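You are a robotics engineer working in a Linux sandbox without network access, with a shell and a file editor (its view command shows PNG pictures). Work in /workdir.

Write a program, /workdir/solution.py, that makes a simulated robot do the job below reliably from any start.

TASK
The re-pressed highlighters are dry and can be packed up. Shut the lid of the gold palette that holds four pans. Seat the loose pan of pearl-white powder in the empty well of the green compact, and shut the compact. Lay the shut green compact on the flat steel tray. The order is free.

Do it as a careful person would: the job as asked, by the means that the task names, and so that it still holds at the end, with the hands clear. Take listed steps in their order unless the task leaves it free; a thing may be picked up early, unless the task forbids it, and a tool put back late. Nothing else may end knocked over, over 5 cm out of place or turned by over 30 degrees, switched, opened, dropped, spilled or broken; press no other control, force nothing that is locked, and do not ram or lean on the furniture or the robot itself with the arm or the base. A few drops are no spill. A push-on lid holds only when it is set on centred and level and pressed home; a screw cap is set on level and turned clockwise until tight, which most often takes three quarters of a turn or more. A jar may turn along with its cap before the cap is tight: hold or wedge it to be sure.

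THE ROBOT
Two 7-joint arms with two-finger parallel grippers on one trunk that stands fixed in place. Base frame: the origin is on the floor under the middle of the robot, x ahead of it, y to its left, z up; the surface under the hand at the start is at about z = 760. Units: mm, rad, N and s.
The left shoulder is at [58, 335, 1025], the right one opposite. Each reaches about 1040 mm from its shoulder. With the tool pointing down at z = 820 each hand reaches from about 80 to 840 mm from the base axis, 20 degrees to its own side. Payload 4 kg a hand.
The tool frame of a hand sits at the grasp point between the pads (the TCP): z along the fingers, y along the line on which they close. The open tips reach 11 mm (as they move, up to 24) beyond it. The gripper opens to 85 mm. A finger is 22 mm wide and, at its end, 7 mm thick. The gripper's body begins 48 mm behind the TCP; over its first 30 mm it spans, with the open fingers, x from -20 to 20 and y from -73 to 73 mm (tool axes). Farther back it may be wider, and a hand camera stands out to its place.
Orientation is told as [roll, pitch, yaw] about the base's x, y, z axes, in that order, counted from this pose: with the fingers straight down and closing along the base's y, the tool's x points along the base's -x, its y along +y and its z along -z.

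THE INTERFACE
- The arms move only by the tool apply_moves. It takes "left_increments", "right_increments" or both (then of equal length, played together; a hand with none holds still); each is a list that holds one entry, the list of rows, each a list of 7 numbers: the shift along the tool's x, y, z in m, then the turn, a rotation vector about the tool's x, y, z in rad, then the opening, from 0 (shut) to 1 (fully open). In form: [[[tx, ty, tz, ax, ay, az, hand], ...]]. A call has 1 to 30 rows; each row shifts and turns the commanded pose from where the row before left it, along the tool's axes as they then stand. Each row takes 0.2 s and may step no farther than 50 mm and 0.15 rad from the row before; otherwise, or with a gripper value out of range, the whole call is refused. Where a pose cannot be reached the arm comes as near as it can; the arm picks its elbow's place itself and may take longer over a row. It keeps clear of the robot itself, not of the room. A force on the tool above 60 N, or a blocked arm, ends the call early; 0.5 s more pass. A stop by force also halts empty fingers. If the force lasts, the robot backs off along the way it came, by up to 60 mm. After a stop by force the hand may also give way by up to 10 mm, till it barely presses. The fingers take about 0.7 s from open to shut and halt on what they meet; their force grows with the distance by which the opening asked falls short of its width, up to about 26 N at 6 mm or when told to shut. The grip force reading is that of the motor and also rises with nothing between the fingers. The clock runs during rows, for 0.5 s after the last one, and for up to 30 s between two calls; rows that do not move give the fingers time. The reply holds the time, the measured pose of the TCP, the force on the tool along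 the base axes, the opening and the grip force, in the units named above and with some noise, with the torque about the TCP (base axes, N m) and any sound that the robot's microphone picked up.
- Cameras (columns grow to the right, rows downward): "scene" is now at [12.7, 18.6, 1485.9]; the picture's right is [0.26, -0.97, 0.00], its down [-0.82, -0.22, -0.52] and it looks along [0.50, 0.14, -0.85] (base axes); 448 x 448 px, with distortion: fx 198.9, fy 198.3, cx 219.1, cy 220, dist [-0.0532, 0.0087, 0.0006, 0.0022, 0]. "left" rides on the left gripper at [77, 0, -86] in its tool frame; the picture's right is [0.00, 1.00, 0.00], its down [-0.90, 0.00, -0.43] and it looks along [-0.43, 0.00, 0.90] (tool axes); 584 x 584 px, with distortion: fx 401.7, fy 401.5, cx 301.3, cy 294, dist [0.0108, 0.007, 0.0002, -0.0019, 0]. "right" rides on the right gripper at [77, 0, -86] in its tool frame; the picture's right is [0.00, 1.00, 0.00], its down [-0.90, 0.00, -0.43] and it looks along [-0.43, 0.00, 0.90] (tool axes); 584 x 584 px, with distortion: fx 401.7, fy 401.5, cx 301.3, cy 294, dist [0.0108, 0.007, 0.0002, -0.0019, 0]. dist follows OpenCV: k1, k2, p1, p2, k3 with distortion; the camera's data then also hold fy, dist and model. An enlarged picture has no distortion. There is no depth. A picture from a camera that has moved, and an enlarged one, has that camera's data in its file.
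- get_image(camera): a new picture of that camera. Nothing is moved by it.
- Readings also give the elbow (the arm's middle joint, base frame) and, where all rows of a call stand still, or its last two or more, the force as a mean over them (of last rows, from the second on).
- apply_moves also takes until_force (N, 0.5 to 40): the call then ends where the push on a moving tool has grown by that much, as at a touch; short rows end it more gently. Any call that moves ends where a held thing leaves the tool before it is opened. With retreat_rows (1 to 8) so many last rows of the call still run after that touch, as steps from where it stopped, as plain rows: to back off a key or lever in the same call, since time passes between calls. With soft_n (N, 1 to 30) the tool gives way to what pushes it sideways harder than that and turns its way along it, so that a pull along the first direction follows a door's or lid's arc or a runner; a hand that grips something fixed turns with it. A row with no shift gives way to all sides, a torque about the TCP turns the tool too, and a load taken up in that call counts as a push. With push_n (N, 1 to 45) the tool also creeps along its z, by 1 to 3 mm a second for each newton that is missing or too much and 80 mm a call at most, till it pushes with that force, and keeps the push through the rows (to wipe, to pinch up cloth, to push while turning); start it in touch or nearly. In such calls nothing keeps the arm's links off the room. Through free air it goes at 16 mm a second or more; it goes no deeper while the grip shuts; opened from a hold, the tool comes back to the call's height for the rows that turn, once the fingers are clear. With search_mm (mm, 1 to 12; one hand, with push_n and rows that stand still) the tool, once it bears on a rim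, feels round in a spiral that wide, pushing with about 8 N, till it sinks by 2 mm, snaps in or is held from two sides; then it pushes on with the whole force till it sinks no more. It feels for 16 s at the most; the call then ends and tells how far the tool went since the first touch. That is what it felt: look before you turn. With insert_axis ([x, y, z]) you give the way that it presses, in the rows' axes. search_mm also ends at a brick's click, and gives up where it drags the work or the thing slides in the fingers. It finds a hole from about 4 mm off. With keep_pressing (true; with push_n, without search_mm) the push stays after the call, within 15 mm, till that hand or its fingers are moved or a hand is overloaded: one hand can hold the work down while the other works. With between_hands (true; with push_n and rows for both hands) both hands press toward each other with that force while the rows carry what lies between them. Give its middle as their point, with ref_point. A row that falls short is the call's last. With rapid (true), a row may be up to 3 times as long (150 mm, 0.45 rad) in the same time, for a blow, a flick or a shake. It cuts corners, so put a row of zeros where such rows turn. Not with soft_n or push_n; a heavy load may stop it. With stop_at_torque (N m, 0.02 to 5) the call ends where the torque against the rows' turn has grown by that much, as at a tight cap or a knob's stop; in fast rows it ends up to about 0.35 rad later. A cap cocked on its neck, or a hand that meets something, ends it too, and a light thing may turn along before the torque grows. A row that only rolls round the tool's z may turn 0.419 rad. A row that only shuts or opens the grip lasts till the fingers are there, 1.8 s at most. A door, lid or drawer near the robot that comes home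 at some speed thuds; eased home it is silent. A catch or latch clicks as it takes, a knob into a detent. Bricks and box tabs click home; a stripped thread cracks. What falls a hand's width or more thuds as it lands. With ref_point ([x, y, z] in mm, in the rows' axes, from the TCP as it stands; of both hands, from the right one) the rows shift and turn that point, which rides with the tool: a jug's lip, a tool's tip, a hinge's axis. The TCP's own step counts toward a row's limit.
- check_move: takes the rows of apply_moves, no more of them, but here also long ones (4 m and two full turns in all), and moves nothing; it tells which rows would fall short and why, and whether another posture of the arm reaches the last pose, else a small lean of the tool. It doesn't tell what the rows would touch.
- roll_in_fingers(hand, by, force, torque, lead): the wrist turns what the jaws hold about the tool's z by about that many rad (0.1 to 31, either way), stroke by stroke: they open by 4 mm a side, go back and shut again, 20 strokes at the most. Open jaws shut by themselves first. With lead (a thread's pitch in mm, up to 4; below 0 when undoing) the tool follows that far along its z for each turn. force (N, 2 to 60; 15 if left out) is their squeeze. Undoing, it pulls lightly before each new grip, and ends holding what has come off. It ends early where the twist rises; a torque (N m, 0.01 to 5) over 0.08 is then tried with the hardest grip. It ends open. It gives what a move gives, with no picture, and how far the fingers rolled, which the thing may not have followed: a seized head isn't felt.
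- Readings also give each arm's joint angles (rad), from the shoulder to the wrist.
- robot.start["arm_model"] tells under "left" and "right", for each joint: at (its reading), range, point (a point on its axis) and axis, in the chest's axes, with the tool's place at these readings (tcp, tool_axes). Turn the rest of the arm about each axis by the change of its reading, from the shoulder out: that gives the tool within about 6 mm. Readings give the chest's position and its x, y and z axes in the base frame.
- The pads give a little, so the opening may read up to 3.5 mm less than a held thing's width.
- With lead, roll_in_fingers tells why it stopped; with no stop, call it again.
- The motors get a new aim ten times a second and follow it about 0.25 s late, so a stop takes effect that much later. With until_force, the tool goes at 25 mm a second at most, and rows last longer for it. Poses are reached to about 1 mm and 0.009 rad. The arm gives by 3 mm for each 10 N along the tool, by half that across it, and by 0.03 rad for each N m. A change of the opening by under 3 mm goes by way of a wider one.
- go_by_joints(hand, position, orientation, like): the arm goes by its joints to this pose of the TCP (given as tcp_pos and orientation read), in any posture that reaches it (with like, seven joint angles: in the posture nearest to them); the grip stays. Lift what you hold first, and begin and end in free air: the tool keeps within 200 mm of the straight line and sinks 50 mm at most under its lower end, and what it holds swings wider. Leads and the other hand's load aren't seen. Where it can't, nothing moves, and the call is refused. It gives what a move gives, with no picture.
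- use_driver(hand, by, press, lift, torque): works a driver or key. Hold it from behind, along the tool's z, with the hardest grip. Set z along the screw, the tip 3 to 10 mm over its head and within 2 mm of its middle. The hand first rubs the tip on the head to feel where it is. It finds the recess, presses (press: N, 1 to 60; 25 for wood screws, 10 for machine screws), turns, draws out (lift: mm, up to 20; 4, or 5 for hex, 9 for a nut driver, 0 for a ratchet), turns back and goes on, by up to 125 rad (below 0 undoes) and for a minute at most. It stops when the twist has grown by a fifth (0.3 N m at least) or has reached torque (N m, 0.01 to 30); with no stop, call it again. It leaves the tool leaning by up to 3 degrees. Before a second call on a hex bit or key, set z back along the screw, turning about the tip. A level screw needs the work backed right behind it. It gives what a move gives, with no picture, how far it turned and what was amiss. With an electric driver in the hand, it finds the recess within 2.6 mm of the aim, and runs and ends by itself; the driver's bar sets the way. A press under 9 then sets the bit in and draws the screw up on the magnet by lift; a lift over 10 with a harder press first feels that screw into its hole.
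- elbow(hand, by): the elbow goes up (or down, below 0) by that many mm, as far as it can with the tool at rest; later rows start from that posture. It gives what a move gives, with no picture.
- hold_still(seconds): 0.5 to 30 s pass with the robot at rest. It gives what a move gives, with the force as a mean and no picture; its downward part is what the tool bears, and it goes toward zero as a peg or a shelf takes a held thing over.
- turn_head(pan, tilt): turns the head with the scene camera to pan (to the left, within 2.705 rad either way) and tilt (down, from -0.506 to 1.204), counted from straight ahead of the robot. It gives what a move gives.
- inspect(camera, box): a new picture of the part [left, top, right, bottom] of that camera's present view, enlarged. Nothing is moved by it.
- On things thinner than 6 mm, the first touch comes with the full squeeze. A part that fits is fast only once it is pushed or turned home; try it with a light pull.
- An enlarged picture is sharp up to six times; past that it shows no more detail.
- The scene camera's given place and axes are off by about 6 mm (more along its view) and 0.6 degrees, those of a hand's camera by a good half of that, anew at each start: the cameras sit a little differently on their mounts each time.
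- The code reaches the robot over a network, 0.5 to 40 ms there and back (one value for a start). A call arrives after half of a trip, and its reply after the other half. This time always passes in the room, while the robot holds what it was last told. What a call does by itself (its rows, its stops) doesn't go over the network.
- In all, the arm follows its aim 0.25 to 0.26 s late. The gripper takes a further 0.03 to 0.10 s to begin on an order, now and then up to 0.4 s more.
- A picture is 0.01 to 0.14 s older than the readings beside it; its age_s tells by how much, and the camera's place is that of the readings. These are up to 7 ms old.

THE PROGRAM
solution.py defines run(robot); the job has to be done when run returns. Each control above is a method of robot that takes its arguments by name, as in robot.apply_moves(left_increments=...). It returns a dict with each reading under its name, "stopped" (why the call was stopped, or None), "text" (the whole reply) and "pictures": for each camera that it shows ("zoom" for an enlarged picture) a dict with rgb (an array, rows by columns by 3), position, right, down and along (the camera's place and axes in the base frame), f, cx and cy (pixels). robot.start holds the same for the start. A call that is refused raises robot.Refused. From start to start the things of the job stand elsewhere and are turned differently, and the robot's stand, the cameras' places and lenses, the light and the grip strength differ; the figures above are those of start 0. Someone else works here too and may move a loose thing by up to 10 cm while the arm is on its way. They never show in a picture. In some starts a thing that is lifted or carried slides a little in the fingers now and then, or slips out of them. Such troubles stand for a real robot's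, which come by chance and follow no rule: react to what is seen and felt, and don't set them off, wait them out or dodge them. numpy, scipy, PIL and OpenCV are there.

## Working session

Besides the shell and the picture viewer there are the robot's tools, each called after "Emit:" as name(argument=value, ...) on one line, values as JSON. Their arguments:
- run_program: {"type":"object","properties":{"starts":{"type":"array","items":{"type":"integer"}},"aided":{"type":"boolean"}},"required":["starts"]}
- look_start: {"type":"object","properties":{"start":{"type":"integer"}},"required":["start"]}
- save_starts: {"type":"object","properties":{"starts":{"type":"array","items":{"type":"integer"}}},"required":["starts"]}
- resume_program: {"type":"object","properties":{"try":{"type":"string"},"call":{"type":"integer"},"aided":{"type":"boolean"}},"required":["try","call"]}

Start 0 reads:
t: 0.0
left_tcp_pos: [498.8, 216.0, 1047.6]
left_orientation: [-0.002, -0.002, 0.0]
left_ft_force: [0.2, -0.2, -0.1]
left_ft_torque: [0.01, -0.05, 0.03]
left_finger_gap: 85.2
left_grasp_force: 0.1
left_joint angles: [-0.382, 0.559, -1.086, 1.398, 0.49, 1.471, 2.457]
left_elbow: [258.2, 420.8, 1387.8]
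right_tcp_pos: [495.6, -222.9, 1005.1]
right_orientation: [0.0, 0.0, 0.0]
right_ft_force: [0.3, 0.0, -0.5]
right_ft_torque: [-0.01, 0.02, 0.0]
right_finger_gap: 85.3
right_grasp_force: 0.0
right_joint angles: [-0.358, 0.539, -0.962, 1.511, 0.45, 1.325, 2.494]
right_elbow: [252.5, -409.1, 1387.1]
chest position: [0.0, 0.1, 1024.8]
chest axes: [[1.0, -0.0002, 0.0], [0.0002, 1.0, 0.0], [0.0, 0.0, 1.0]]
head pan, tilt: [0.265, 1.025]
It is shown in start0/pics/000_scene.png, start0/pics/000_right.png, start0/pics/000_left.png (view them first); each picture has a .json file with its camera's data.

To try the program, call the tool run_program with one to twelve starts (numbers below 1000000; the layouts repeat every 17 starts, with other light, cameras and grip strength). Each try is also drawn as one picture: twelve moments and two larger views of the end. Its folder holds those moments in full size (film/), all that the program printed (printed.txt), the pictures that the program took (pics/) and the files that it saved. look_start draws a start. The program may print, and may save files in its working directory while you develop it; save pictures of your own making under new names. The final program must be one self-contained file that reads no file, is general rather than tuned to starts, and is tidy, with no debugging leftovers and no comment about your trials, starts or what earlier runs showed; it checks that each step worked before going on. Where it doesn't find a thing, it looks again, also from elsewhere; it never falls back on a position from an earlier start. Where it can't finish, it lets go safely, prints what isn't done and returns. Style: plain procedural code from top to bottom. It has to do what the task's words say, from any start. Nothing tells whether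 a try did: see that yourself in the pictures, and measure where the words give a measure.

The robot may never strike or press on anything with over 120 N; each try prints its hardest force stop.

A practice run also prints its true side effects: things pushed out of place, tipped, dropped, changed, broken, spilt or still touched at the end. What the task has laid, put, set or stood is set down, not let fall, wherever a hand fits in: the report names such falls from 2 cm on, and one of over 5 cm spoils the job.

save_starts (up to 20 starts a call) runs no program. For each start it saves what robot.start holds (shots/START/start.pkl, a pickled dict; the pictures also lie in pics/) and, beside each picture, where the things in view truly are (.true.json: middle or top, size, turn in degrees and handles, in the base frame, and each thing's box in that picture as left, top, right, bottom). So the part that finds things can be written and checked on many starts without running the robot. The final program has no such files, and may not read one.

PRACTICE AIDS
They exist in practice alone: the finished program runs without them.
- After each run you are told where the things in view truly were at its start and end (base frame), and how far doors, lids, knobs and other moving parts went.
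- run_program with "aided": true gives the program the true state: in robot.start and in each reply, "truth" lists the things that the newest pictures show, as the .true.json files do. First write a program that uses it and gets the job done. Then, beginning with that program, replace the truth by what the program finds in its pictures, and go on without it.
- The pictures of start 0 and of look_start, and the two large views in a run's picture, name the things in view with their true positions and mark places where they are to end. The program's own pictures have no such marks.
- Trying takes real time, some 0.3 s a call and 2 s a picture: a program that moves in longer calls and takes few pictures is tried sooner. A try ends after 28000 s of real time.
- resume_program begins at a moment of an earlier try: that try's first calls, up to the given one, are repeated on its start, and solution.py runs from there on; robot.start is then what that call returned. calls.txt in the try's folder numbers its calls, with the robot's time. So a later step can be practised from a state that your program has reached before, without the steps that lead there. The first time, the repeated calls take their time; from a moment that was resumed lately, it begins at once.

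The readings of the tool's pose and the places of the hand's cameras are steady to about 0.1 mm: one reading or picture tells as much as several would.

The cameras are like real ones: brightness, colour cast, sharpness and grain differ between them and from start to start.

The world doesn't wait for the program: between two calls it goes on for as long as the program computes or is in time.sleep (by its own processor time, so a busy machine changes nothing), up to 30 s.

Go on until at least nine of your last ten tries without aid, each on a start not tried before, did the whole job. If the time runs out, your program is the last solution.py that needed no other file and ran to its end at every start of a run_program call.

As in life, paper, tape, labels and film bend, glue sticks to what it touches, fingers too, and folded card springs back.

```bash
cd /workdir; ls -laR . | head -50; cat start0/pics/*.json; nproc; free -g; python3 -V; pip list 2>/dev/null
```

```text
.:
total 16
drwxr-xr-x  4 agent agent 4096 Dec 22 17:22 .
drwxr-xr-x 22 root  root  4096 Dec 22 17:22 ..
drwxr-xr-x  2 agent agent 4096 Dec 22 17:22 pics
drwxr-xr-x  3 agent agent 4096 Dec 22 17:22 start0

./pics:
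total 8
drwxr-xr-x 2 agent agent 4096 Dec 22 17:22 .
drwxr-xr-x 4 agent agent 4096 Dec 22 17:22 ..

./start0:
total 12
drwxr-xr-x 3 agent agent 4096 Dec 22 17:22 .
drwxr-xr-x 4 agent agent 4096 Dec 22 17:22 ..
drwxr-xr-x 2 agent agent 4096 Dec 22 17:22 pics

./start0/pics:
total 1088
drwxr-xr-x 2 agent agent   4096 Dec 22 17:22 .
drwxr-xr-x 3 agent agent   4096 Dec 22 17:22 ..
-rw-r--r-- 1 agent agent    271 Jan  1  1970 000_left.json
-rw-r--r-- 1 agent agent 439722 Jan  1  1970 000_left.png
-rw-r--r-- 1 agent agent    273 Jan  1  1970 000_right.json
-rw-r--r-- 1 agent agent 364535 Jan  1  1970 000_right.png
-rw-r--r-- 1 agent agent    271 Jan  1  1970 000_scene.json
-rw-r--r-- 1 agent agent 286145 Jan  1  1970 000_scene.png
{"position": [421.5, 216.5, 1132.9], "right": [0.001, 1.0, -0.0019], "down": [0.9021, -0.0001, 0.4317], "along": [0.4317, -0.0021, -0.9021], "f": 401.7, "cx": 301.3, "cy": 294.0, "fy": 401.5, "dist": [0.0108, 0.007, 0.0002, -0.0019, 0], "model": "radial", "age_s": 0.047}{"position": [418.6, -223.2, 1091.6], "right": [0.0011, 1.0, -0.0004], "down": [0.9031, -0.0009, 0.4295], "along": [0.4295, -0.0008, -0.9031], "f": 401.7, "cx": 301.3, "cy": 294.0, "fy": 401.5, "dist": [0.0108, 0.007, 0.0002, -0.0019, 0], "model": "radial", "age_s": 0.054}{"position": [12.7, 18.6, 1485.9], "right": [0.2612, -0.9653, 0.0], "down": [-0.825, -0.2232, -0.5193], "along": [0.5012, 0.1356, -0.8546], "f": 198.9, "cx": 219.1, "cy": 220.0, "fy": 198.3, "dist": [-0.0532, 0.0087, 0.0006, 0.0022, 0], "model": "radial", "age_s": 0.039}2
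               total        used        free      shared  buff/cache   available
Mem:               3           0           3           0           0           3
Swap:              0           0           0
Python 3.13.15
```

View /workdir/start0/pics/000_scene.png

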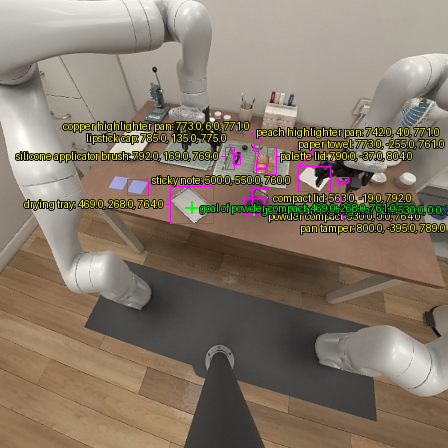

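View /workdir/start0/pics/000_right.png

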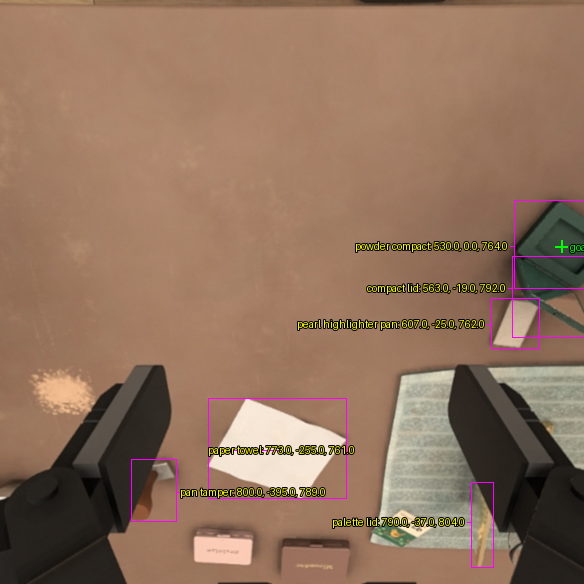

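View /workdir/start0/pics/000_left.png

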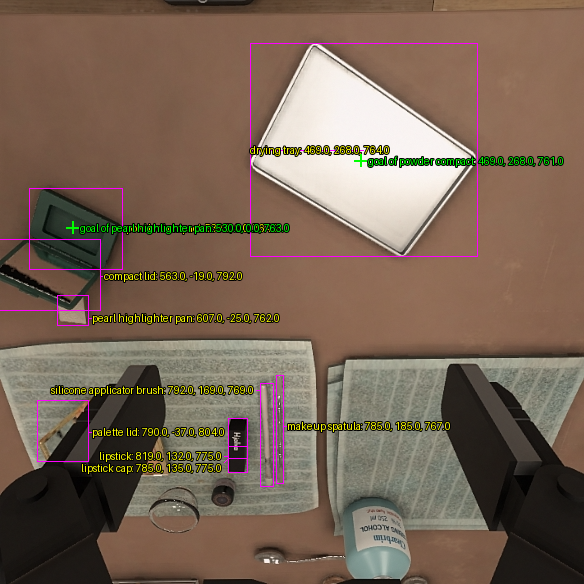

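Emit:
save_starts(starts=[0,1,2,3,4,5,6,7,8,9,10,11,12,13,14,15,16])

```text
shots/0: start.pkl, pics/000_scene.true.json, pics/000_right.true.json, pics/000_left.true.json
shots/1: start.pkl, pics/000_scene.true.json, pics/000_right.true.json, pics/000_left.true.json
shots/2: start.pkl, pics/000_scene.true.json, pics/000_right.true.json, pics/000_left.true.json
shots/3: start.pkl, pics/000_scene.true.json, pics/000_right.true.json, pics/000_left.true.json
shots/4: start.pkl, pics/000_scene.true.json, pics/000_right.true.json, pics/000_left.true.json
shots/5: start.pkl, pics/000_scene.true.json, pics/000_right.true.json, pics/000_left.true.json
shots/6: start.pkl, pics/000_scene.true.json, pics/000_right.true.json, pics/000_left.true.json
shots/7: start.pkl, pics/000_scene.true.json, pics/000_right.true.json, pics/000_left.true.json
shots/8: start.pkl, pics/000_scene.true.json, pics/000_right.true.json, pics/000_left.true.json
shots/9: start.pkl, pics/000_scene.true.json, pics/000_right.true.json, pics/000_left.true.json
shots/10: start.pkl, pics/000_scene.true.json, pics/000_right.true.json, pics/000_left.true.json
shots/11: start.pkl, pics/000_scene.true.json, pics/000_right.true.json, pics/000_left.true.json
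shots/12: start.pkl, pics/000_scene.true.json, pics/000_right.true.json, pics/000_left.true.json
shots/13: start.pkl, pics/000_scene.true.json, pics/000_right.true.json, pics/000_left.true.json
shots/14: start.pkl, pics/000_scene.true.json, pics/000_right.true.json, pics/000_left.true.json
shots/15: start.pkl, pics/000_scene.true.json, pics/000_right.true.json, pics/000_left.true.json
shots/16: start.pkl, pics/000_scene.true.json, pics/000_right.true.json, pics/000_left.true.json
```

Emit:
look_start(start=1)

```text
t: 0.0
left_tcp_pos: [458.6, 35.2, 978.1]
left_orientation: [0.0, -0.001, 0.0]
left_ft_force: [-0.1, -0.2, 0.8]
left_ft_torque: [-0.01, -0.02, -0.04]
left_finger_gap: 85.0
left_grasp_force: 0.2
left_joint angles: [0.424, 0.524, -0.342, 1.414, 0.178, 1.234, 2.36]
left_elbow: [252.2, 249.1, 1390.9]
right_tcp_pos: [476.4, -408.1, 1054.2]
right_orientation: [0.0, 0.0, 0.0]
right_ft_force: [0.3, -0.5, 0.4]
right_ft_torque: [-0.02, 0.01, -0.01]
right_finger_gap: 85.4
right_grasp_force: 0.0
right_joint angles: [0.583, 0.424, 1.157, 1.529, -0.389, 1.442, -2.552]
right_elbow: [212.1, -241.9, 1407.4]
chest position: [-0.0, -0.1, 1024.8]
chest axes: [[1.0, 0.0, 0.0], [0.0, 1.0, 0.0], [0.0, 0.0, 1.0]]
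head pan, tilt: [-0.417, 0.937]
pictures: runs/002_start1/pics/000_scene.png, runs/002_start1/pics/000_right.png, runs/002_start1/pics/000_left.png
```

```bash
cd /workdir; ls -R shots/0 runs; for c in scene left right; do python3 -c "
import json,sys
d=json.load(open('shots/0/pics/000_$c.true.json'))
print(type(d))
for t in (d if isinstance(d,list) else d.items()): print(t)
"; echo; done; python3 -c "
import pickle
d=pickle.load(open('shots/0/start.pkl','rb'))
for k,v in d.items():
    if k=='pictures':
        for kk,vv in v.items(): print(kk,{a:(b.shape if a=='rgb' else b) for a,b in vv.items()})
    else: print(k,repr(v))
"
```

```text
runs:
002_start1

runs/002_start1:
pics

runs/002_start1/pics:
000_left.json
000_left.png
000_right.json
000_right.png
000_scene.json
000_scene.png

shots/0:
pics
start.pkl

shots/0/pics:
000_left.json
000_left.png
000_left.true.json
000_right.json
000_right.png
000_right.true.json
000_scene.json
000_scene.png
000_scene.true.json
<class 'dict'>
('time_s', 0.0)
('things', [{'name': 'palette lid', 'centre': [790.0, -37.0, 804.0], 'handles': [[791.0, -46.0, 836.0]], 'moves': 'turns', 'axis': [1.0, 0.05, 0.0], 'pivot': [789.0, -26.0, 773.0], 'now': 105.0, 'shut_open': [0.0, 180.0], 'box': [267, 147, 276, 174]}, {'name': 'pearl highlighter pan', 'centre': [607.0, -25.0, 762.0], 'size': [49.0, 28.0, 4.0], 'yaw': 172.0, 'tilt': 0, 'foot_top_z': [760.0, 764.0]}, {'name': 'well of the compact', 'top': [530.0, 0.0, 763.0], 'size': [51.0, 30.0], 'yaw': -120.0}, {'name': 'compact lid', 'centre': [563.0, -19.0, 792.0], 'handles': [[571.0, -24.0, 818.0]], 'moves': 'turns', 'axis': [0.5, 0.87, 0.0], 'pivot': [553.0, -13.0, 768.0], 'now': 110.1, 'shut_open': [0.0, 110.0], 'box': [252, 188, 269, 206]}, {'name': 'powder compact', 'centre': [530.0, 0.0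, 764.0], 'size': [72.0, 50.0, 8.0], 'yaw': -120.0, 'tilt': 0, 'foot_top_z': [760.0, 768.0], 'box': [244, 198, 264, 214]}, {'name': 'drying tray', 'top': [469.0, 268.0, 761.0], 'size': [160.0, 100.0], 'yaw': -121.0}, {'name': 'drying tray', 'centre': [469.0, 268.0, 764.0], 'size': [170.0, 110.0, 9.0], 'yaw': -121.0, 'tilt': 0, 'foot_top_z': [760.0, 769.0], 'box': [170, 186, 213, 223]}, {'name': 'paper towel', 'centre': [773.0, -255.0, 761.0], 'corners': [[849.0, -227.0, 761.0], [752.0, -177.0, 764.0], [697.0, -283.0, 760.0], [795.0, -333.0, 760.0]], 'top_z': 764.0, 'own_corners': [[752.0, -177.0, 764.0], [697.0, -283.0, 760.0], [795.0, -333.0, 760.0], [849.0, -227.0, 761.0]], 'lies_open': 1.0, 'box': [298, 166, 330, 191]}, {'name': 'silicone applicator brush', 'centre': [792.0, 169.0, 769.0], 'size': [166.0, 10.0, 7.0], 'yaw': 0.0, 'tilt': 1, 'foot_top_z': [765.0, 772.0], 'box': [225, 147, 234, 169]}, {'name': 'lipstick cap', 'centre': [785.0, 135.0, 775.0], 'size': [19.0, 19.0, 44.0], 'yaw': 86.0, 'tilt': 90, 'foot_top_z': [765.0, 785.0], 'box': [233, 154, 240, 164]}, {'name': 'makeup spatula', 'centre': [785.0, 185.0, 767.0], 'size': [173.0, 6.0, 4.0], 'yaw': -1.0, 'tilt': 6, 'foot_top_z': [765.0, 769.0]}, {'name': 'peach highlighter pan', 'centre': [742.0, 4.0, 771.0], 'size': [49.0, 28.0, 4.0], 'yaw': -87.0, 'tilt': 0, 'foot_top_z': [768.0, 773.0], 'box': [256, 168, 265, 173]}, {'name': 'pan tamper', 'centre': [800.0, -395.0, 789.0], 'size': [44.0, 27.0, 58.0], 'yaw': -75.0, 'tilt': 0, 'foot_top_z': [760.0, 818.0], 'box': [338, 177, 348, 182]}, {'name': 'lipstick', 'centre': [819.0, 132.0, 775.0], 'size': [19.0, 19.0, 24.0], 'yaw': 86.0, 'tilt': 90, 'foot_top_z': [765.0, 784.0]}, {'name': 'copper highlighter pan', 'centre': [773.0, 6.0, 771.0], 'size': [49.0, 28.0, 4.0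], 'yaw': -87.0, 'tilt': 0, 'foot_top_z': [768.0, 773.0], 'box': [256, 163, 266, 169]}, {'name': 'sticky note', 'centre': [500.0, 550.0, 760.0], 'corners': [[538.0, 514.0, 760.0], [535.0, 588.0, 760.0], [462.0, 585.0, 760.0], [465.0, 512.0, 760.0]], 'top_z': 760.0, 'own_corners': [[462.0, 585.0, 760.0], [465.0, 512.0, 760.0], [538.0, 514.0, 760.0], [535.0, 588.0, 760.0]], 'lies_open': 1.0, 'box': [127, 179, 148, 195]}])

<class 'dict'>
('time_s', 0.0)
('things', [{'name': 'palette lid', 'centre': [790.0, -37.0, 804.0], 'handles': [[791.0, -46.0, 836.0]], 'moves': 'turns', 'axis': [1.0, 0.05, 0.0], 'pivot': [789.0, -26.0, 773.0], 'now': 105.0, 'shut_open': [0.0, 180.0], 'box': [37, 400, 88, 461]}, {'name': 'pearl highlighter pan', 'centre': [607.0, -25.0, 762.0], 'size': [49.0, 28.0, 4.0], 'yaw': 172.0, 'tilt': 0, 'foot_top_z': [760.0, 764.0], 'box': [57, 295, 88, 325]}, {'name': 'well of the compact', 'top': [530.0, 0.0, 763.0], 'size': [51.0, 30.0], 'yaw': -120.0}, {'name': 'compact lid', 'centre': [563.0, -19.0, 792.0], 'handles': [[571.0, -24.0, 818.0]], 'moves': 'turns', 'axis': [0.5, 0.87, 0.0], 'pivot': [553.0, -13.0, 768.0], 'now': 110.1, 'shut_open': [0.0, 110.0], 'box': [-1, 239, 100, 310]}, {'name': 'powder compact', 'centre': [530.0, 0.0, 764.0], 'size': [72.0, 50.0, 8.0], 'yaw': -120.0, 'tilt': 0, 'foot_top_z': [760.0, 768.0], 'box': [29, 188, 122, 269]}, {'name': 'drying tray', 'top': [469.0, 268.0, 761.0], 'size': [160.0, 100.0], 'yaw': -121.0}, {'name': 'drying tray', 'centre': [469.0, 268.0, 764.0], 'size': [170.0, 110.0, 9.0], 'yaw': -121.0, 'tilt': 0, 'foot_top_z': [760.0, 769.0], 'box': [250, 43, 477, 256]}, {'name': 'paper towel', 'centre': [773.0, -255.0, 761.0], 'corners': [[849.0, -227.0, 761.0], [752.0, -177.0, 764.0], [697.0, -283.0, 760.0], [795.0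, -333.0, 760.0]], 'top_z': 764.0, 'own_corners': [[752.0, -177.0, 764.0], [697.0, -283.0, 760.0], [795.0, -333.0, 760.0], [849.0, -227.0, 761.0]], 'lies_open': 1.0}, {'name': 'silicone applicator brush', 'centre': [792.0, 169.0, 769.0], 'size': [166.0, 10.0, 7.0], 'yaw': 0.0, 'tilt': 1, 'foot_top_z': [765.0, 772.0], 'box': [260, 383, 273, 486]}, {'name': 'lipstick cap', 'centre': [785.0, 135.0, 775.0], 'size': [19.0, 19.0, 44.0], 'yaw': 86.0, 'tilt': 90, 'foot_top_z': [765.0, 785.0], 'box': [228, 418, 247, 458]}, {'name': 'makeup spatula', 'centre': [785.0, 185.0, 767.0], 'size': [173.0, 6.0, 4.0], 'yaw': -1.0, 'tilt': 6, 'foot_top_z': [765.0, 769.0], 'box': [276, 375, 283, 483]}, {'name': 'peach highlighter pan', 'centre': [742.0, 4.0, 771.0], 'size': [49.0, 28.0, 4.0], 'yaw': -87.0, 'tilt': 0, 'foot_top_z': [768.0, 773.0]}, {'name': 'pan tamper', 'centre': [800.0, -395.0, 789.0], 'size': [44.0, 27.0, 58.0], 'yaw': -75.0, 'tilt': 0, 'foot_top_z': [760.0, 818.0]}, {'name': 'lipstick', 'centre': [819.0, 132.0, 775.0], 'size': [19.0, 19.0, 24.0], 'yaw': 86.0, 'tilt': 90, 'foot_top_z': [765.0, 784.0], 'box': [228, 446, 247, 472]}, {'name': 'copper highlighter pan', 'centre': [773.0, 6.0, 771.0], 'size': [49.0, 28.0, 4.0], 'yaw': -87.0, 'tilt': 0, 'foot_top_z': [768.0, 773.0]}, {'name': 'sticky note', 'centre': [500.0, 550.0, 760.0], 'corners': [[538.0, 514.0, 760.0], [535.0, 588.0, 760.0], [462.0, 585.0, 760.0], [465.0, 512.0, 760.0]], 'top_z': 760.0, 'own_corners': [[462.0, 585.0, 760.0], [465.0, 512.0, 760.0], [538.0, 514.0, 760.0], [535.0, 588.0, 760.0]], 'lies_open': 1.0}])

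<class 'dict'>
('time_s', 0.0)
('things', [{'name': 'palette lid', 'centre': [790.0, -37.0, 804.0], 'handles': [[791.0, -46.0, 836.0]], 'moves': 'turns', 'axis': [1.0, 0.05, 0.0], 'pivot': [789.0, -26.0, 773.0], 'now': 105.0, 'shut_open': [0.0, 180.0], 'box': [471, 482, 493, 567]}, {'name': 'pearl highlighter pan', 'centre': [607.0, -25.0, 762.0], 'size': [49.0, 28.0, 4.0], 'yaw': 172.0, 'tilt': 0, 'foot_top_z': [760.0, 764.0], 'box': [491, 298, 539, 348]}, {'name': 'well of the compact', 'top': [530.0, 0.0, 763.0], 'size': [51.0, 30.0], 'yaw': -120.0}, {'name': 'compact lid', 'centre': [563.0, -19.0, 792.0], 'handles': [[571.0, -24.0, 818.0]], 'moves': 'turns', 'axis': [0.5, 0.87, 0.0], 'pivot': [553.0, -13.0, 768.0], 'now': 110.1, 'shut_open': [0.0, 110.0], 'box': [512, 256, 595, 337]}, {'name': 'powder compact', 'centre': [530.0, 0.0, 764.0], 'size': [72.0, 50.0, 8.0], 'yaw': -120.0, 'tilt': 0, 'foot_top_z': [760.0, 768.0], 'box': [514, 200, 601, 288]}, {'name': 'drying tray', 'top': [469.0, 268.0, 761.0], 'size': [160.0, 100.0], 'yaw': -121.0}, {'name': 'drying tray', 'centre': [469.0, 268.0, 764.0], 'size': [170.0, 110.0, 9.0], 'yaw': -121.0, 'tilt': 0, 'foot_top_z': [760.0, 769.0]}, {'name': 'paper towel', 'centre': [773.0, -255.0, 761.0], 'corners': [[849.0, -227.0, 761.0], [752.0, -177.0, 764.0], [697.0, -283.0, 760.0], [795.0, -333.0, 760.0]], 'top_z': 764.0, 'own_corners': [[752.0, -177.0, 764.0], [697.0, -283.0, 760.0], [795.0, -333.0, 760.0], [849.0, -227.0, 761.0]], 'lies_open': 1.0, 'box': [208, 398, 346, 498]}, {'name': 'silicone applicator brush', 'centre': [792.0, 169.0, 769.0], 'size': [166.0, 10.0, 7.0], 'yaw': 0.0, 'tilt': 1, 'foot_top_z': [765.0, 772.0]}, {'name': 'lipstick cap', 'centre': [785.0, 135.0, 775.0], 'size': [19.0, 19.0, 44.0], 'yaw': 86.0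, 'tilt': 90, 'foot_top_z': [765.0, 785.0]}, {'name': 'makeup spatula', 'centre': [785.0, 185.0, 767.0], 'size': [173.0, 6.0, 4.0], 'yaw': -1.0, 'tilt': 6, 'foot_top_z': [765.0, 769.0]}, {'name': 'peach highlighter pan', 'centre': [742.0, 4.0, 771.0], 'size': [49.0, 28.0, 4.0], 'yaw': -87.0, 'tilt': 0, 'foot_top_z': [768.0, 773.0]}, {'name': 'pan tamper', 'centre': [800.0, -395.0, 789.0], 'size': [44.0, 27.0, 58.0], 'yaw': -75.0, 'tilt': 0, 'foot_top_z': [760.0, 818.0], 'box': [131, 459, 176, 521]}, {'name': 'lipstick', 'centre': [819.0, 132.0, 775.0], 'size': [19.0, 19.0, 24.0], 'yaw': 86.0, 'tilt': 90, 'foot_top_z': [765.0, 784.0]}, {'name': 'copper highlighter pan', 'centre': [773.0, 6.0, 771.0], 'size': [49.0, 28.0, 4.0], 'yaw': -87.0, 'tilt': 0, 'foot_top_z': [768.0, 773.0]}, {'name': 'sticky note', 'centre': [500.0, 550.0, 760.0], 'corners': [[538.0, 514.0, 760.0], [535.0, 588.0, 760.0], [462.0, 585.0, 760.0], [465.0, 512.0, 760.0]], 'top_z': 760.0, 'own_corners': [[462.0, 585.0, 760.0], [465.0, 512.0, 760.0], [538.0, 514.0, 760.0], [535.0, 588.0, 760.0]], 'lies_open': 1.0}])

stopped None
text 't: 0.0\nleft_tcp_pos: [498.8, 216.0, 1047.6]\nleft_orientation: [-0.002, -0.002, 0.0]\nleft_ft_force: [0.2, -0.2, -0.1]\nleft_ft_torque: [0.01, -0.05, 0.03]\nleft_finger_gap: 85.2\nleft_grasp_force: 0.1\nleft_joint angles: [-0.382, 0.559, -1.086, 1.398, 0.49, 1.471, 2.457]\nleft_elbow: [258.2, 420.8, 1387.8]\nright_tcp_pos: [495.6, -222.9, 1005.1]\nright_orientation: [0.0, 0.0, 0.0]\nright_ft_force: [0.3, 0.0, -0.5]\nright_ft_torque: [-0.01, 0.02, 0.0]\nright_finger_gap: 85.3\nright_grasp_force: 0.0\nright_joint angles: [-0.358, 0.539, -0.962, 1.511, 0.45, 1.325, 2.494]\nright_elbow: [252.5, -409.1, 1387.1]\nchest position: [0.0, 0.1, 1024.8]\nchest axes: [[1.0, -0.0002, 0.0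], [0.0002, 1.0, 0.0], [0.0, 0.0, 1.0]]\nhead pan, tilt: [0.265, 1.025]'
t 0.0
left_tcp_pos [498.8, 216.0, 1047.6]
left_orientation [-0.002, -0.002, 0.0]
left_ft_force [0.2, -0.2, -0.1]
left_ft_torque [0.01, -0.05, 0.03]
left_finger_gap 85.2
left_grasp_force 0.1
left_joint angles [-0.382, 0.559, -1.086, 1.398, 0.49, 1.471, 2.457]
left_elbow [258.2, 420.8, 1387.8]
right_tcp_pos [495.6, -222.9, 1005.1]
right_orientation [0.0, 0.0, 0.0]
right_ft_force [0.3, 0.0, -0.5]
right_ft_torque [-0.01, 0.02, 0.0]
right_finger_gap 85.3
right_grasp_force 0.0
right_joint angles [-0.358, 0.539, -0.962, 1.511, 0.45, 1.325, 2.494]
right_elbow [252.5, -409.1, 1387.1]
chest position [0.0, 0.1, 1024.8]
chest axes [[1.0, -0.0002, 0.0], [0.0002, 1.0, 0.0], [0.0, 0.0, 1.0]]
head pan, tilt [0.265, 1.025]
scene {'position': array([  12.7,   18.6, 1485.9]), 'right': array([ 0.2612, -0.9653,  0.    ]), 'down': array([-0.825 , -0.2232, -0.5193]), 'along': array([ 0.5012,  0.1356, -0.8546]), 'f': 198.9, 'cx': 219.1, 'cy': 220.0, 'fy': 198.3, 'dist': array([-0.0532,  0.0087,  0.0006,  0.0022,  0.    ]), 'model': 'radial', 'age_s': 0.039, 'rgb': (448, 448, 3)}
right {'position': array([ 418.6, -223.2, 1091.6]), 'right': array([ 1.1e-03,  1.0e+00, -4.0e-04]), 'down': array([ 9.031e-01, -9.000e-04,  4.295e-01]), 'along': array([ 4.295e-01, -8.000e-04, -9.031e-01]), 'f': 401.7, 'cx': 301.3, 'cy': 294.0, 'fy': 401.5, 'dist': array([ 0.0108,  0.007 ,  0.0002, -0.0019,  0.    ]), 'model': 'radial', 'age_s': 0.054, 'rgb': (584, 584, 3)}
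left {'position': array([ 421.5,  216.5, 1132.9]), 'right': array([ 0.001 ,  1.    , -0.0019]), 'down': array([ 9.021e-01, -1.000e-04,  4.317e-01]), 'along': array([ 0.4317, -0.0021, -0.9021]), 'f': 401.7, 'cx': 301.3, 'cy': 294.0, 'fy': 401.5, 'dist': array([ 0.0108,  0.007 ,  0.0002, -0.0019,  0.    ]), 'model': 'radial', 'age_s': 0.047, 'rgb': (584, 584, 3)}
arm_model {'left': {'at': [-0.38188, 0.55868, -1.08612, 1.39714, 0.49114, 1.47096, 2.45707], 'range': [[-3.05433, 3.05433], [-2.19911, 2.19911], [-3.05433, 3.05433], [0.03491, 2.53073], [-3.05433, 3.05433], [-2.04204, 2.04204], [-3.05433, 3.05433]], 'point': [[60.0, 330.0, -128.4], [58.0, 335.0, 0.0], [159.1, 382.5, 178.4], [259.2, 419.5, 359.8], [416.6, 283.7, 342.6], [498.1, 216.8, 332.4], [498.4, 216.5, 164.9]], 'axis': [[0.0, 0.0, -1.0], [-0.3726, 0.928, 0.0], [0.4918, 0.1975, 0.848], [0.5227, 0.7119, -0.469], [0.7708, -0.6297, -0.0967], [0.6327, 0.7744, 0.0004], [0.0025, -0.0016, -1.0]], 'slides': [False, False, False, False, False, False, False], 'tcp': [498.8, 216.2, 22.9], 'tool_axes': [[-1.0, 0.0004, -0.0025], [0.0004, 1.0, -0.0016], [0.0025, -0.0016, -1.0]]}, 'right': {'at': [-0.35814, 0.53983, -0.96203, 1.51198, 0.44977, 1.3254, 2.49425], 'range': [[-3.05433, 3.05433], [-2.19911, 2.19911], [-3.05433, 3.05433], [0.03491, 2.53073], [-3.05433, 3.05433], [-2.04204, 2.04204], [-3.05433, 3.05433]], 'point': [[60.0, -330.0, -128.4], [58.1, -335.0, 0.0], [157.2, -378.9, 180.5], [255.5, -411.8, 363.6], [413.9, -285.0, 315.7], [495.8, -222.9, 289.9], [495.7, -222.7, 122.5]], 'axis': [[0.0, 0.0, 1.0], [0.3505, 0.9366, 0.0], [-0.4814, 0.1802, -0.8578], [-0.4587, 0.7822, 0.4217], [-0.774, -0.5848, 0.2429], [-0.6028, 0.7979, 0.0], [0.0, 0.0, 1.0]], 'slides': [False, False, False, False, False, False, False], 'tcp': [495.7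, -222.7, -19.6], 'tool_axes': [[-1.0, 0.0002, 0.0], [0.0002, 1.0, 0.0], [0.0, 0.0, -1.0]]}}
```

```bash
cd /workdir; mkdir -p dev; cat > dev/tr.py <<'E'
import json,pickle
def truth(s):
    T={}
    for c in ('scene','left','right'):
        for t in json.load(open(f'/workdir/shots/{s}/pics/000_{c}.true.json'))['things']:
            n=t['name']
            if n=='drying tray' and 'top' in t: n='tray top'
            T.setdefault(n,t)
    return T
def start(s): return pickle.load(open(f'/workdir/shots/{s}/start.pkl','rb'))
E
cd dev; python3 -c "
from tr import *
for s in range(17):
    T=truth(s); d=start(s)
    print('==',s,'L',d['left_tcp_pos'],'R',d['right_tcp_pos'],d['head pan, tilt'])
    for n,t in T.items():
        if n in ('powder compact','pearl highlighter pan','drying tray','well of the compact'): print('  ',n,t.get('centre',t.get('top')),t['size'],t['yaw'],t.get('foot_top_z'))
        elif 'lid' in n: print('  ',n,t['centre'],'h',t['handles'],'ax',t['axis'],'pv',t['pivot'],t['now'],t['shut_open'])
    print('   others:',[(n,[int(x) for x in t.get('centre',t.get('top'))]) for n,t in T.items() if not(n in ('powder compact','pearl highlighter pan','drying tray','well of the compact','tray top') or 'lid' in n)])
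"
python3 -c "
from PIL import Image
for k,ss in enumerate([range(0,9),range(9,17)]):
    im=Image.new('RGB',(1800,1500))
    for i,s in enumerate(ss):
        a=Image.open(f'/workdir/shots/{s}/pics/000_scene.png').crop((74,40,374,290)).resize((600,500),Image.LANCZOS)
        im.paste(a,(i%3*600,i//3*500))
    im.save(f'/workdir/dev/m{k}.png')
"
```

```text
== 0 L [498.8, 216.0, 1047.6] R [495.6, -222.9, 1005.1] [0.265, 1.025]
   palette lid [790.0, -37.0, 804.0] h [[791.0, -46.0, 836.0]] ax [1.0, 0.05, 0.0] pv [789.0, -26.0, 773.0] 105.0 [0.0, 180.0]
   pearl highlighter pan [607.0, -25.0, 762.0] [49.0, 28.0, 4.0] 172.0 [760.0, 764.0]
   well of the compact [530.0, 0.0, 763.0] [51.0, 30.0] -120.0 None
   compact lid [563.0, -19.0, 792.0] h [[571.0, -24.0, 818.0]] ax [0.5, 0.87, 0.0] pv [553.0, -13.0, 768.0] 110.1 [0.0, 110.0]
   powder compact [530.0, 0.0, 764.0] [72.0, 50.0, 8.0] -120.0 [760.0, 768.0]
   drying tray [469.0, 268.0, 764.0] [170.0, 110.0, 9.0] -121.0 [760.0, 769.0]
   others: [('paper towel', [773, -255, 761]), ('silicone applicator brush', [792, 169, 769]), ('lipstick cap', [785, 135, 775]), ('makeup spatula', [785, 185, 767]), ('peach highlighter pan', [742, 4, 771]), ('pan tamper', [800, -395, 789]), ('lipstick', [819, 132, 775]), ('copper highlighter pan', [773, 6, 771]), ('sticky note', [500, 550, 760])]
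== 1 L [458.6, 35.2, 978.1] R [476.4, -408.1, 1054.2] [-0.417, 0.937]
   palette lid [840.0, -37.0, 804.0] h [[841.0, -46.0, 836.0]] ax [1.0, 0.05, 0.0] pv [839.0, -26.0, 773.0] 105.0 [0.0, 180.0]
   pearl highlighter pan [671.0, -434.0, 762.0] [49.0, 28.0, 4.0] 146.0 [760.0, 764.0]
   well of the compact [545.0, -271.0, 763.0] [51.0, 30.0] -168.0 None
   compact lid [553.0, -309.0, 792.0] h [[554.0, -317.0, 818.0]] ax [0.98, 0.2, 0.0] pv [550.0, -297.0, 768.0] 110.1 [0.0, 110.0]
   powder compact [545.0, -271.0, 764.0] [72.0, 50.0, 8.0] -168.0 [760.0, 768.0]
   drying tray [560.0, 6.0, 764.0] [170.0, 110.0, 9.0] 89.0 [760.0, 769.0]
   others: [('peach highlighter pan', [792, 5, 771]), ('copper highlighter pan', [823, 6, 771]), ('highlighter palette', [838, 7, 770]), ('lipstick cap', [835, 135, 775]), ('ribbed hand towel', [848, 50, 763]), ('bronze highlighter pan', [853, 8, 771])]
== 2 L [451.5, 86.5, 1052.9] R [438.8, -320.9, 1052.7] [-0.086, 0.974]
   palette lid [790.0, 13.0, 804.0] h [[791.0, 4.0, 836.0]] ax [1.0, 0.05, 0.0] pv [789.0, 24.0, 773.0] 105.0 [0.0, 180.0]
   pearl highlighter pan [506.0, -409.0, 762.0] [49.0, 28.0, 4.0] -21.0 [760.0, 764.0]
   well of the compact [568.0, -203.0, 763.0] [51.0, 30.0] 175.0 None
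   compact lid [565.0, -242.0, 792.0] h [[564.0, -250.0, 818.0]] ax [1.0, -0.08, 0.0] pv [566.0, -230.0, 768.0] 110.1 [0.0, 110.0]
   powder compact [568.0, -203.0, 764.0] [72.0, 50.0, 8.0] 175.0 [760.0, 768.0]
   drying tray [470.0, 193.0, 764.0] [170.0, 110.0, 9.0] 126.0 [760.0, 769.0]
   others: [('peach highlighter pan', [742, 54, 771]), ('copper highlighter pan', [773, 56, 771]), ('highlighter palette', [788, 57, 770]), ('lipstick cap', [785, 185, 775]), ('pan tamper', [800, -345, 789])]
== 3 L [510.1, 187.8, 1032.9] R [522.7, -334.4, 1002.3] [0.14, 0.979]
   palette lid [740.0, 63.0, 804.0] h [[741.0, 54.0, 836.0]] ax [1.0, 0.05, 0.0] pv [739.0, 74.0, 773.0] 105.0 [0.0, 180.0]
   pearl highlighter pan [518.0, -341.0, 762.0] [49.0, 28.0, 4.0] -11.0 [760.0, 764.0]
   well of the compact [518.0, -226.0, 763.0] [51.0, 30.0] -141.0 None
   compact lid [542.0, -256.0, 792.0] h [[548.0, -263.0, 818.0]] ax [0.78, 0.63, 0.0] pv [535.0, -247.0, 768.0] 110.1 [0.0, 110.0]
   powder compact [518.0, -226.0, 764.0] [72.0, 50.0, 8.0] -141.0 [760.0, 768.0]
   drying tray [416.0, 341.0, 764.0] [170.0, 110.0, 9.0] -65.0 [760.0, 769.0]
   others: [('pan tamper', [750, -295, 789]), ('peach highlighter pan', [692, 104, 771]), ('sponge', [640, -550, 776]), ('lipstick cap', [735, 235, 775]), ('copper highlighter pan', [723, 106, 771]), ('silicone applicator brush', [742, 269, 769]), ('highlighter palette', [738, 107, 770]), ('ribbed hand towel', [748, 150, 763]), ('paper towel', [723, -155, 761])]
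== 4 L [507.2, 195.2, 1048.4] R [443.7, -121.0, 1083.9] [0.03, 0.829]
   palette lid [790.0, 63.0, 804.0] h [[791.0, 54.0, 836.0]] ax [1.0, 0.05, 0.0] pv [789.0, 74.0, 773.0] 105.0 [0.0, 180.0]
   pearl highlighter pan [544.0, -299.0, 762.0] [49.0, 28.0, 4.0] -20.0 [760.0, 764.0]
   well of the compact [542.0, 25.0, 763.0] [51.0, 30.0] -59.0 None
   compact lid [575.0, 45.0, 792.0] h [[583.0, 49.0, 818.0]] ax [-0.51, 0.86, 0.0] pv [565.0, 39.0, 768.0] 110.1 [0.0, 110.0]
   powder compact [542.0, 25.0, 764.0] [72.0, 50.0, 8.0] -59.0 [760.0, 768.0]
   drying tray [444.0, 207.0, 764.0] [170.0, 110.0, 9.0] -118.0 [760.0, 769.0]
   others: [('peach highlighter pan', [742, 104, 771]), ('lipstick cap', [785, 235, 775]), ('copper highlighter pan', [773, 106, 771]), ('silicone applicator brush', [792, 269, 769]), ('highlighter palette', [788, 107, 770]), ('makeup spatula', [786, 285, 767]), ('ribbed hand towel', [798, 150, 763]), ('bronze highlighter pan', [803, 108, 771]), ('lipstick', [819, 232, 775])]
== 5 L [458.5, 32.6, 980.6] R [419.9, -345.5, 1084.1] [-0.22, 0.752]
   palette lid [790.0, -37.0, 804.0] h [[791.0, -46.0, 836.0]] ax [1.0, 0.05, 0.0] pv [789.0, -26.0, 773.0] 105.0 [0.0, 180.0]
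   pearl highlighter pan [462.0, -473.0, 762.0] [49.0, 28.0, 4.0] 104.0 [760.0, 764.0]
   well of the compact [607.0, -251.0, 763.0] [51.0, 30.0] -20.0 None
   compact lid [620.0, -215.0, 792.0] h [[623.0, -207.0, 818.0]] ax [-0.94, 0.34, 0.0] pv [616.0, -226.0, 768.0] 110.1 [0.0, 110.0]
   powder compact [607.0, -251.0, 764.0] [72.0, 50.0, 8.0] -20.0 [760.0, 768.0]
   drying tray [533.0, -20.0, 764.0] [170.0, 110.0, 9.0] -99.0 [760.0, 769.0]
   others: [('peach highlighter pan', [742, 4, 771]), ('copper highlighter pan', [773, 6, 771]), ('highlighter palette', [788, 7, 770]), ('lipstick cap', [785, 135, 775]), ('ribbed hand towel', [798, 50, 763]), ('bronze highlighter pan', [803, 8, 771]), ('silicone applicator brush', [792, 169, 769]), ('makeup spatula', [785, 185, 767]), ('lipstick', [819, 132, 775])]
== 6 L [539.9, 380.3, 985.7] R [433.2, -153.7, 1053.4] [0.159, 0.855]
   palette lid [790.0, 63.0, 804.0] h [[791.0, 54.0, 836.0]] ax [1.0, 0.05, 0.0] pv [789.0, 74.0, 773.0] 105.0 [0.0, 180.0]
   pearl highlighter pan [547.0, -273.0, 762.0] [49.0, 28.0, 4.0] 127.0 [760.0, 764.0]
   well of the compact [519.0, 56.0, 763.0] [51.0, 30.0] -116.0 None
   compact lid [554.0, 39.0, 792.0] h [[561.0, 35.0, 818.0]] ax [0.44, 0.9, 0.0] pv [543.0, 44.0, 768.0] 110.1 [0.0, 110.0]
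   powder compact [519.0, 56.0, 764.0] [72.0, 50.0, 8.0] -116.0 [760.0, 768.0]
   drying tray [495.0, 447.0, 764.0] [170.0, 110.0, 9.0] -73.0 [760.0, 769.0]
   others: [('makeup spatula', [785, 285, 767]), ('silicone applicator brush', [792, 269, 769]), ('lipstick cap', [785, 235, 775]), ('face cloth', [810, 485, 773]), ('lipstick', [819, 233, 775]), ('alcohol bottle cap', [926, 404, 871]), ('peach highlighter pan', [742, 105, 771])]
== 7 L [456.0, 58.7, 983.5] R [459.6, -290.3, 1041.2] [-0.319, 0.775]
   palette lid [840.0, 13.0, 804.0] h [[841.0, 4.0, 836.0]] ax [1.0, 0.05, 0.0] pv [839.0, 24.0, 773.0] 105.0 [0.0, 180.0]
   pearl highlighter pan [461.0, -337.0, 762.0] [49.0, 28.0, 4.0] 155.0 [760.0, 764.0]
   well of the compact [507.0, -188.0, 763.0] [51.0, 30.0] -105.0 None
   compact lid [544.0, -198.0, 792.0] h [[552.0, -201.0, 818.0]] ax [0.27, 0.96, 0.0] pv [533.0, -195.0, 768.0] 110.1 [0.0, 110.0]
   powder compact [507.0, -188.0, 764.0] [72.0, 50.0, 8.0] -105.0 [760.0, 768.0]
   drying tray [506.0, 59.0, 764.0] [170.0, 110.0, 9.0] -143.0 [760.0, 769.0]
   others: [('peach highlighter pan', [792, 54, 771]), ('copper highlighter pan', [823, 56, 771]), ('highlighter palette', [838, 57, 770]), ('lipstick cap', [835, 185, 775])]
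== 8 L [500.0, 212.7, 1050.0] R [517.3, -166.6, 1025.6] [0.087, 0.939]
   palette lid [840.0, 13.0, 804.0] h [[841.0, 4.0, 836.0]] ax [1.0, 0.05, 0.0] pv [839.0, 24.0, 773.0] 105.0 [0.0, 180.0]
   pearl highlighter pan [444.0, -369.0, 762.0] [49.0, 28.0, 4.0] -150.0 [760.0, 764.0]
   well of the compact [470.0, 35.0, 763.0] [51.0, 30.0] 147.0 None
   compact lid [449.0, 3.0, 792.0] h [[444.0, -5.0, 818.0]] ax [0.84, -0.55, 0.0] pv [455.0, 12.0, 768.0] 110.1 [0.0, 110.0]
   powder compact [470.0, 35.0, 764.0] [72.0, 50.0, 8.0] 147.0 [760.0, 768.0]
   drying tray [494.0, 334.0, 764.0] [170.0, 110.0, 9.0] 126.0 [760.0, 769.0]
   others: [('paper towel', [823, -205, 761]), ('lipstick cap', [835, 185, 775]), ('peach highlighter pan', [792, 54, 771]), ('silicone applicator brush', [842, 219, 769]), ('makeup spatula', [836, 235, 767]), ('pan tamper', [850, -345, 789])]
== 9 L [530.5, 117.5, 1000.5] R [483.5, -317.7, 1033.4] [0.059, 0.838]
   palette lid [840.0, -37.0, 804.0] h [[841.0, -46.0, 836.0]] ax [1.0, 0.05, 0.0] pv [839.0, -26.0, 773.0] 105.0 [0.0, 180.0]
   pearl highlighter pan [584.0, -286.0, 762.0] [49.0, 28.0, 4.0] -72.0 [760.0, 764.0]
   well of the compact [670.0, -126.0, 763.0] [51.0, 30.0] 96.0 None
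   compact lid [632.0, -130.0, 792.0] h [[623.0, -131.0, 818.0]] ax [0.1, -1.0, 0.0] pv [643.0, -129.0, 768.0] 110.1 [0.0, 110.0]
   powder compact [670.0, -126.0, 764.0] [72.0, 50.0, 8.0] 96.0 [760.0, 768.0]
   drying tray [488.0, 255.0, 764.0] [170.0, 110.0, 9.0] -77.0 [760.0, 769.0]
   others: [('peach highlighter pan', [792, 5, 771]), ('lipstick cap', [835, 135, 775]), ('silicone applicator brush', [842, 169, 769]), ('copper highlighter pan', [823, 6, 771]), ('makeup spatula', [835, 185, 767]), ('highlighter palette', [838, 7, 770]), ('ribbed hand towel', [848, 50, 763]), ('lipstick', [869, 133, 775]), ('bronze highlighter pan', [853, 8, 771])]
== 10 L [556.5, 367.6, 982.7] R [452.9, -79.6, 1038.9] [0.333, 0.969]
   palette lid [740.0, 13.0, 804.0] h [[741.0, 4.0, 836.0]] ax [1.0, 0.05, 0.0] pv [739.0, 24.0, 773.0] 105.0 [0.0, 180.0]
   pearl highlighter pan [385.0, 28.0, 762.0] [49.0, 28.0, 4.0] -95.0 [760.0, 764.0]
   well of the compact [431.0, 125.0, 763.0] [51.0, 30.0] 37.0 None
   compact lid [408.0, 156.0, 792.0] h [[403.0, 163.0, 818.0]] ax [-0.8, -0.6, 0.0] pv [415.0, 146.0, 768.0] 110.1 [0.0, 110.0]
   powder compact [431.0, 125.0, 764.0] [72.0, 50.0, 8.0] 37.0 [760.0, 768.0]
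   drying tray [414.0, 314.0, 764.0] [170.0, 110.0, 9.0] 86.0 [760.0, 769.0]
   others: [('face cloth', [760, 435, 773]), ('makeup spatula', [736, 235, 767]), ('silicone applicator brush', [742, 219, 769]), ('lipstick cap', [735, 185, 775]), ('alcohol bottle cap', [876, 354, 871]), ('sticky note', [450, 600, 760]), ('rubbing alcohol bottle', [875, 354, 824])]
== 11 L [469.9, 273.2, 1074.2] R [521.8, -151.5, 1009.5] [0.04, 0.916]
   palette lid [790.0, 13.0, 804.0] h [[791.0, 4.0, 836.0]] ax [1.0, 0.05, 0.0] pv [789.0, 24.0, 773.0] 105.0 [0.0, 180.0]
   pearl highlighter pan [464.0, -291.0, 762.0] [49.0, 28.0, 4.0] 42.0 [760.0, 764.0]
   well of the compact [419.0, 37.0, 763.0] [51.0, 30.0] -107.0 None
   compact lid [456.0, 26.0, 792.0] h [[464.0, 23.0, 818.0]] ax [0.29, 0.96, 0.0] pv [445.0, 29.0, 768.0] 110.1 [0.0, 110.0]
   powder compact [419.0, 37.0, 764.0] [72.0, 50.0, 8.0] -107.0 [760.0, 768.0]
   drying tray [495.0, 379.0, 764.0] [170.0, 110.0, 9.0] 114.0 [760.0, 769.0]
   others: [('paper towel', [773, -205, 761]), ('peach highlighter pan', [742, 54, 771]), ('copper highlighter pan', [773, 56, 771]), ('pan tamper', [800, -345, 789]), ('highlighter palette', [788, 57, 770]), ('bronze highlighter pan', [803, 58, 771]), ('silicone applicator brush', [792, 219, 769]), ('lipstick cap', [785, 185, 775]), ('makeup spatula', [786, 235, 767])]
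== 12 L [469.6, 273.7, 1022.7] R [489.3, -236.6, 997.5] [0.101, 0.792]
   palette lid [790.0, 13.0, 804.0] h [[791.0, 4.0, 836.0]] ax [1.0, 0.05, 0.0] pv [789.0, 24.0, 773.0] 105.0 [0.0, 180.0]
   pearl highlighter pan [450.0, -265.0, 762.0] [49.0, 28.0, 4.0] 127.0 [760.0, 764.0]
   well of the compact [479.0, 21.0, 763.0] [51.0, 30.0] -53.0 None
   compact lid [510.0, 44.0, 792.0] h [[517.0, 50.0, 818.0]] ax [-0.61, 0.8, 0.0] pv [500.0, 37.0, 768.0] 110.1 [0.0, 110.0]
   powder compact [479.0, 21.0, 764.0] [72.0, 50.0, 8.0] -53.0 [760.0, 768.0]
   drying tray [433.0, 205.0, 764.0] [170.0, 110.0, 9.0] 177.0 [760.0, 769.0]
   others: [('paper towel', [773, -205, 761]), ('pan tamper', [800, -345, 789]), ('silicone applicator brush', [792, 219, 769]), ('makeup spatula', [786, 235, 767]), ('lipstick cap', [785, 185, 775]), ('sticky note', [500, 600, 760]), ('peach highlighter pan', [742, 54, 771]), ('lipstick', [819, 182, 775]), ('face cloth', [810, 435, 773])]
== 13 L [373.5, 45.7, 1058.2] R [564.3, -348.1, 995.5] [0.077, 0.764]
   palette lid [790.0, -37.0, 804.0] h [[791.0, -46.0, 836.0]] ax [1.0, 0.05, 0.0] pv [789.0, -26.0, 773.0] 105.0 [0.0, 180.0]
   pearl highlighter pan [437.0, -181.0, 762.0] [49.0, 28.0, 4.0] 29.0 [760.0, 764.0]
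   well of the compact [619.0, -320.0, 763.0] [51.0, 30.0] -21.0 None
   compact lid [633.0, -284.0, 792.0] h [[636.0, -276.0, 818.0]] ax [-0.93, 0.36, 0.0] pv [629.0, -295.0, 768.0] 110.1 [0.0, 110.0]
   powder compact [619.0, -320.0, 764.0] [72.0, 50.0, 8.0] -21.0 [760.0, 768.0]
   others: [('pan tamper', [800, -395, 789]), ('paper towel', [773, -255, 761]), ('sponge', [690, -650, 776]), ('porcelain mixing dish', [845, -550, 775])]
== 14 L [516.0, 170.9, 1032.2] R [504.9, -371.9, 990.2] [-0.112, 0.785]
   palette lid [790.0, 13.0, 804.0] h [[791.0, 4.0, 836.0]] ax [1.0, 0.05, 0.0] pv [789.0, 24.0, 773.0] 105.0 [0.0, 180.0]
   pearl highlighter pan [416.0, -357.0, 762.0] [49.0, 28.0, 4.0] 26.0 [760.0, 764.0]
   well of the compact [635.0, -191.0, 763.0] [51.0, 30.0] 163.0 None
   compact lid [624.0, -228.0, 792.0] h [[621.0, -236.0, 818.0]] ax [0.96, -0.29, 0.0] pv [627.0, -217.0, 768.0] 110.1 [0.0, 110.0]
   powder compact [635.0, -191.0, 764.0] [72.0, 50.0, 8.0] 163.0 [760.0, 768.0]
   drying tray [514.0, 186.0, 764.0] [170.0, 110.0, 9.0] -159.0 [760.0, 769.0]
   others: [('pan tamper', [800, -345, 789]), ('sponge', [690, -600, 776]), ('peach highlighter pan', [742, 54, 771]), ('lipstick cap', [785, 185, 775]), ('silicone applicator brush', [792, 219, 769]), ('makeup spatula', [786, 235, 767]), ('copper highlighter pan', [773, 56, 771]), ('paper towel', [773, -205, 761]), ('ribbed hand towel', [798, 100, 763])]
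== 15 L [474.6, 264.8, 1009.2] R [504.2, -202.7, 1042.3] [0.305, 0.922]
   palette lid [740.0, 63.0, 804.0] h [[741.0, 54.0, 836.0]] ax [1.0, 0.05, 0.0] pv [739.0, 74.0, 773.0] 105.0 [0.0, 180.0]
   pearl highlighter pan [464.0, -137.0, 762.0] [49.0, 28.0, 4.0] -51.0 [760.0, 764.0]
   well of the compact [450.0, -5.0, 763.0] [51.0, 30.0] -173.0 None
   compact lid [454.0, -43.0, 792.0] h [[455.0, -52.0, 818.0]] ax [0.99, 0.12, 0.0] pv [453.0, -32.0, 768.0] 110.1 [0.0, 110.0]
   powder compact [450.0, -5.0, 764.0] [72.0, 50.0, 8.0] -173.0 [760.0, 768.0]
   drying tray [457.0, 298.0, 764.0] [170.0, 110.0, 9.0] 142.0 [760.0, 769.0]
   others: [('lipstick cap', [735, 235, 775]), ('silicone applicator brush', [742, 269, 769]), ('makeup spatula', [736, 285, 767]), ('paper towel', [723, -155, 761]), ('peach highlighter pan', [692, 104, 771]), ('pan tamper', [750, -295, 789]), ('lipstick', [769, 232, 775]), ('copper highlighter pan', [723, 106, 771]), ('ribbed hand towel', [748, 150, 763])]
== 16 L [446.5, 110.3, 1073.5] R [551.5, -298.3, 980.3] [0.199, 1.016]
   palette lid [740.0, 63.0, 804.0] h [[741.0, 54.0, 836.0]] ax [1.0, 0.05, 0.0] pv [739.0, 74.0, 773.0] 105.0 [0.0, 180.0]
   pearl highlighter pan [597.0, -323.0, 762.0] [49.0, 28.0, 4.0] 11.0 [760.0, 764.0]
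   well of the compact [493.0, -279.0, 763.0] [51.0, 30.0] 40.0 None
   compact lid [468.0, -249.0, 792.0] h [[463.0, -243.0, 818.0]] ax [-0.77, -0.64, 0.0] pv [476.0, -258.0, 768.0] 110.1 [0.0, 110.0]
   powder compact [493.0, -279.0, 764.0] [72.0, 50.0, 8.0] 40.0 [760.0, 768.0]
   others: [('pan tamper', [750, -295, 789]), ('paper towel', [723, -155, 761]), ('sponge', [640, -550, 776]), ('porcelain mixing dish', [795, -450, 775]), ('peach highlighter pan', [692, 105, 771]), ('copper highlighter pan', [723, 106, 771]), ('dial', [800, -580, 808]), ('highlighter palette', [738, 107, 770])]
```

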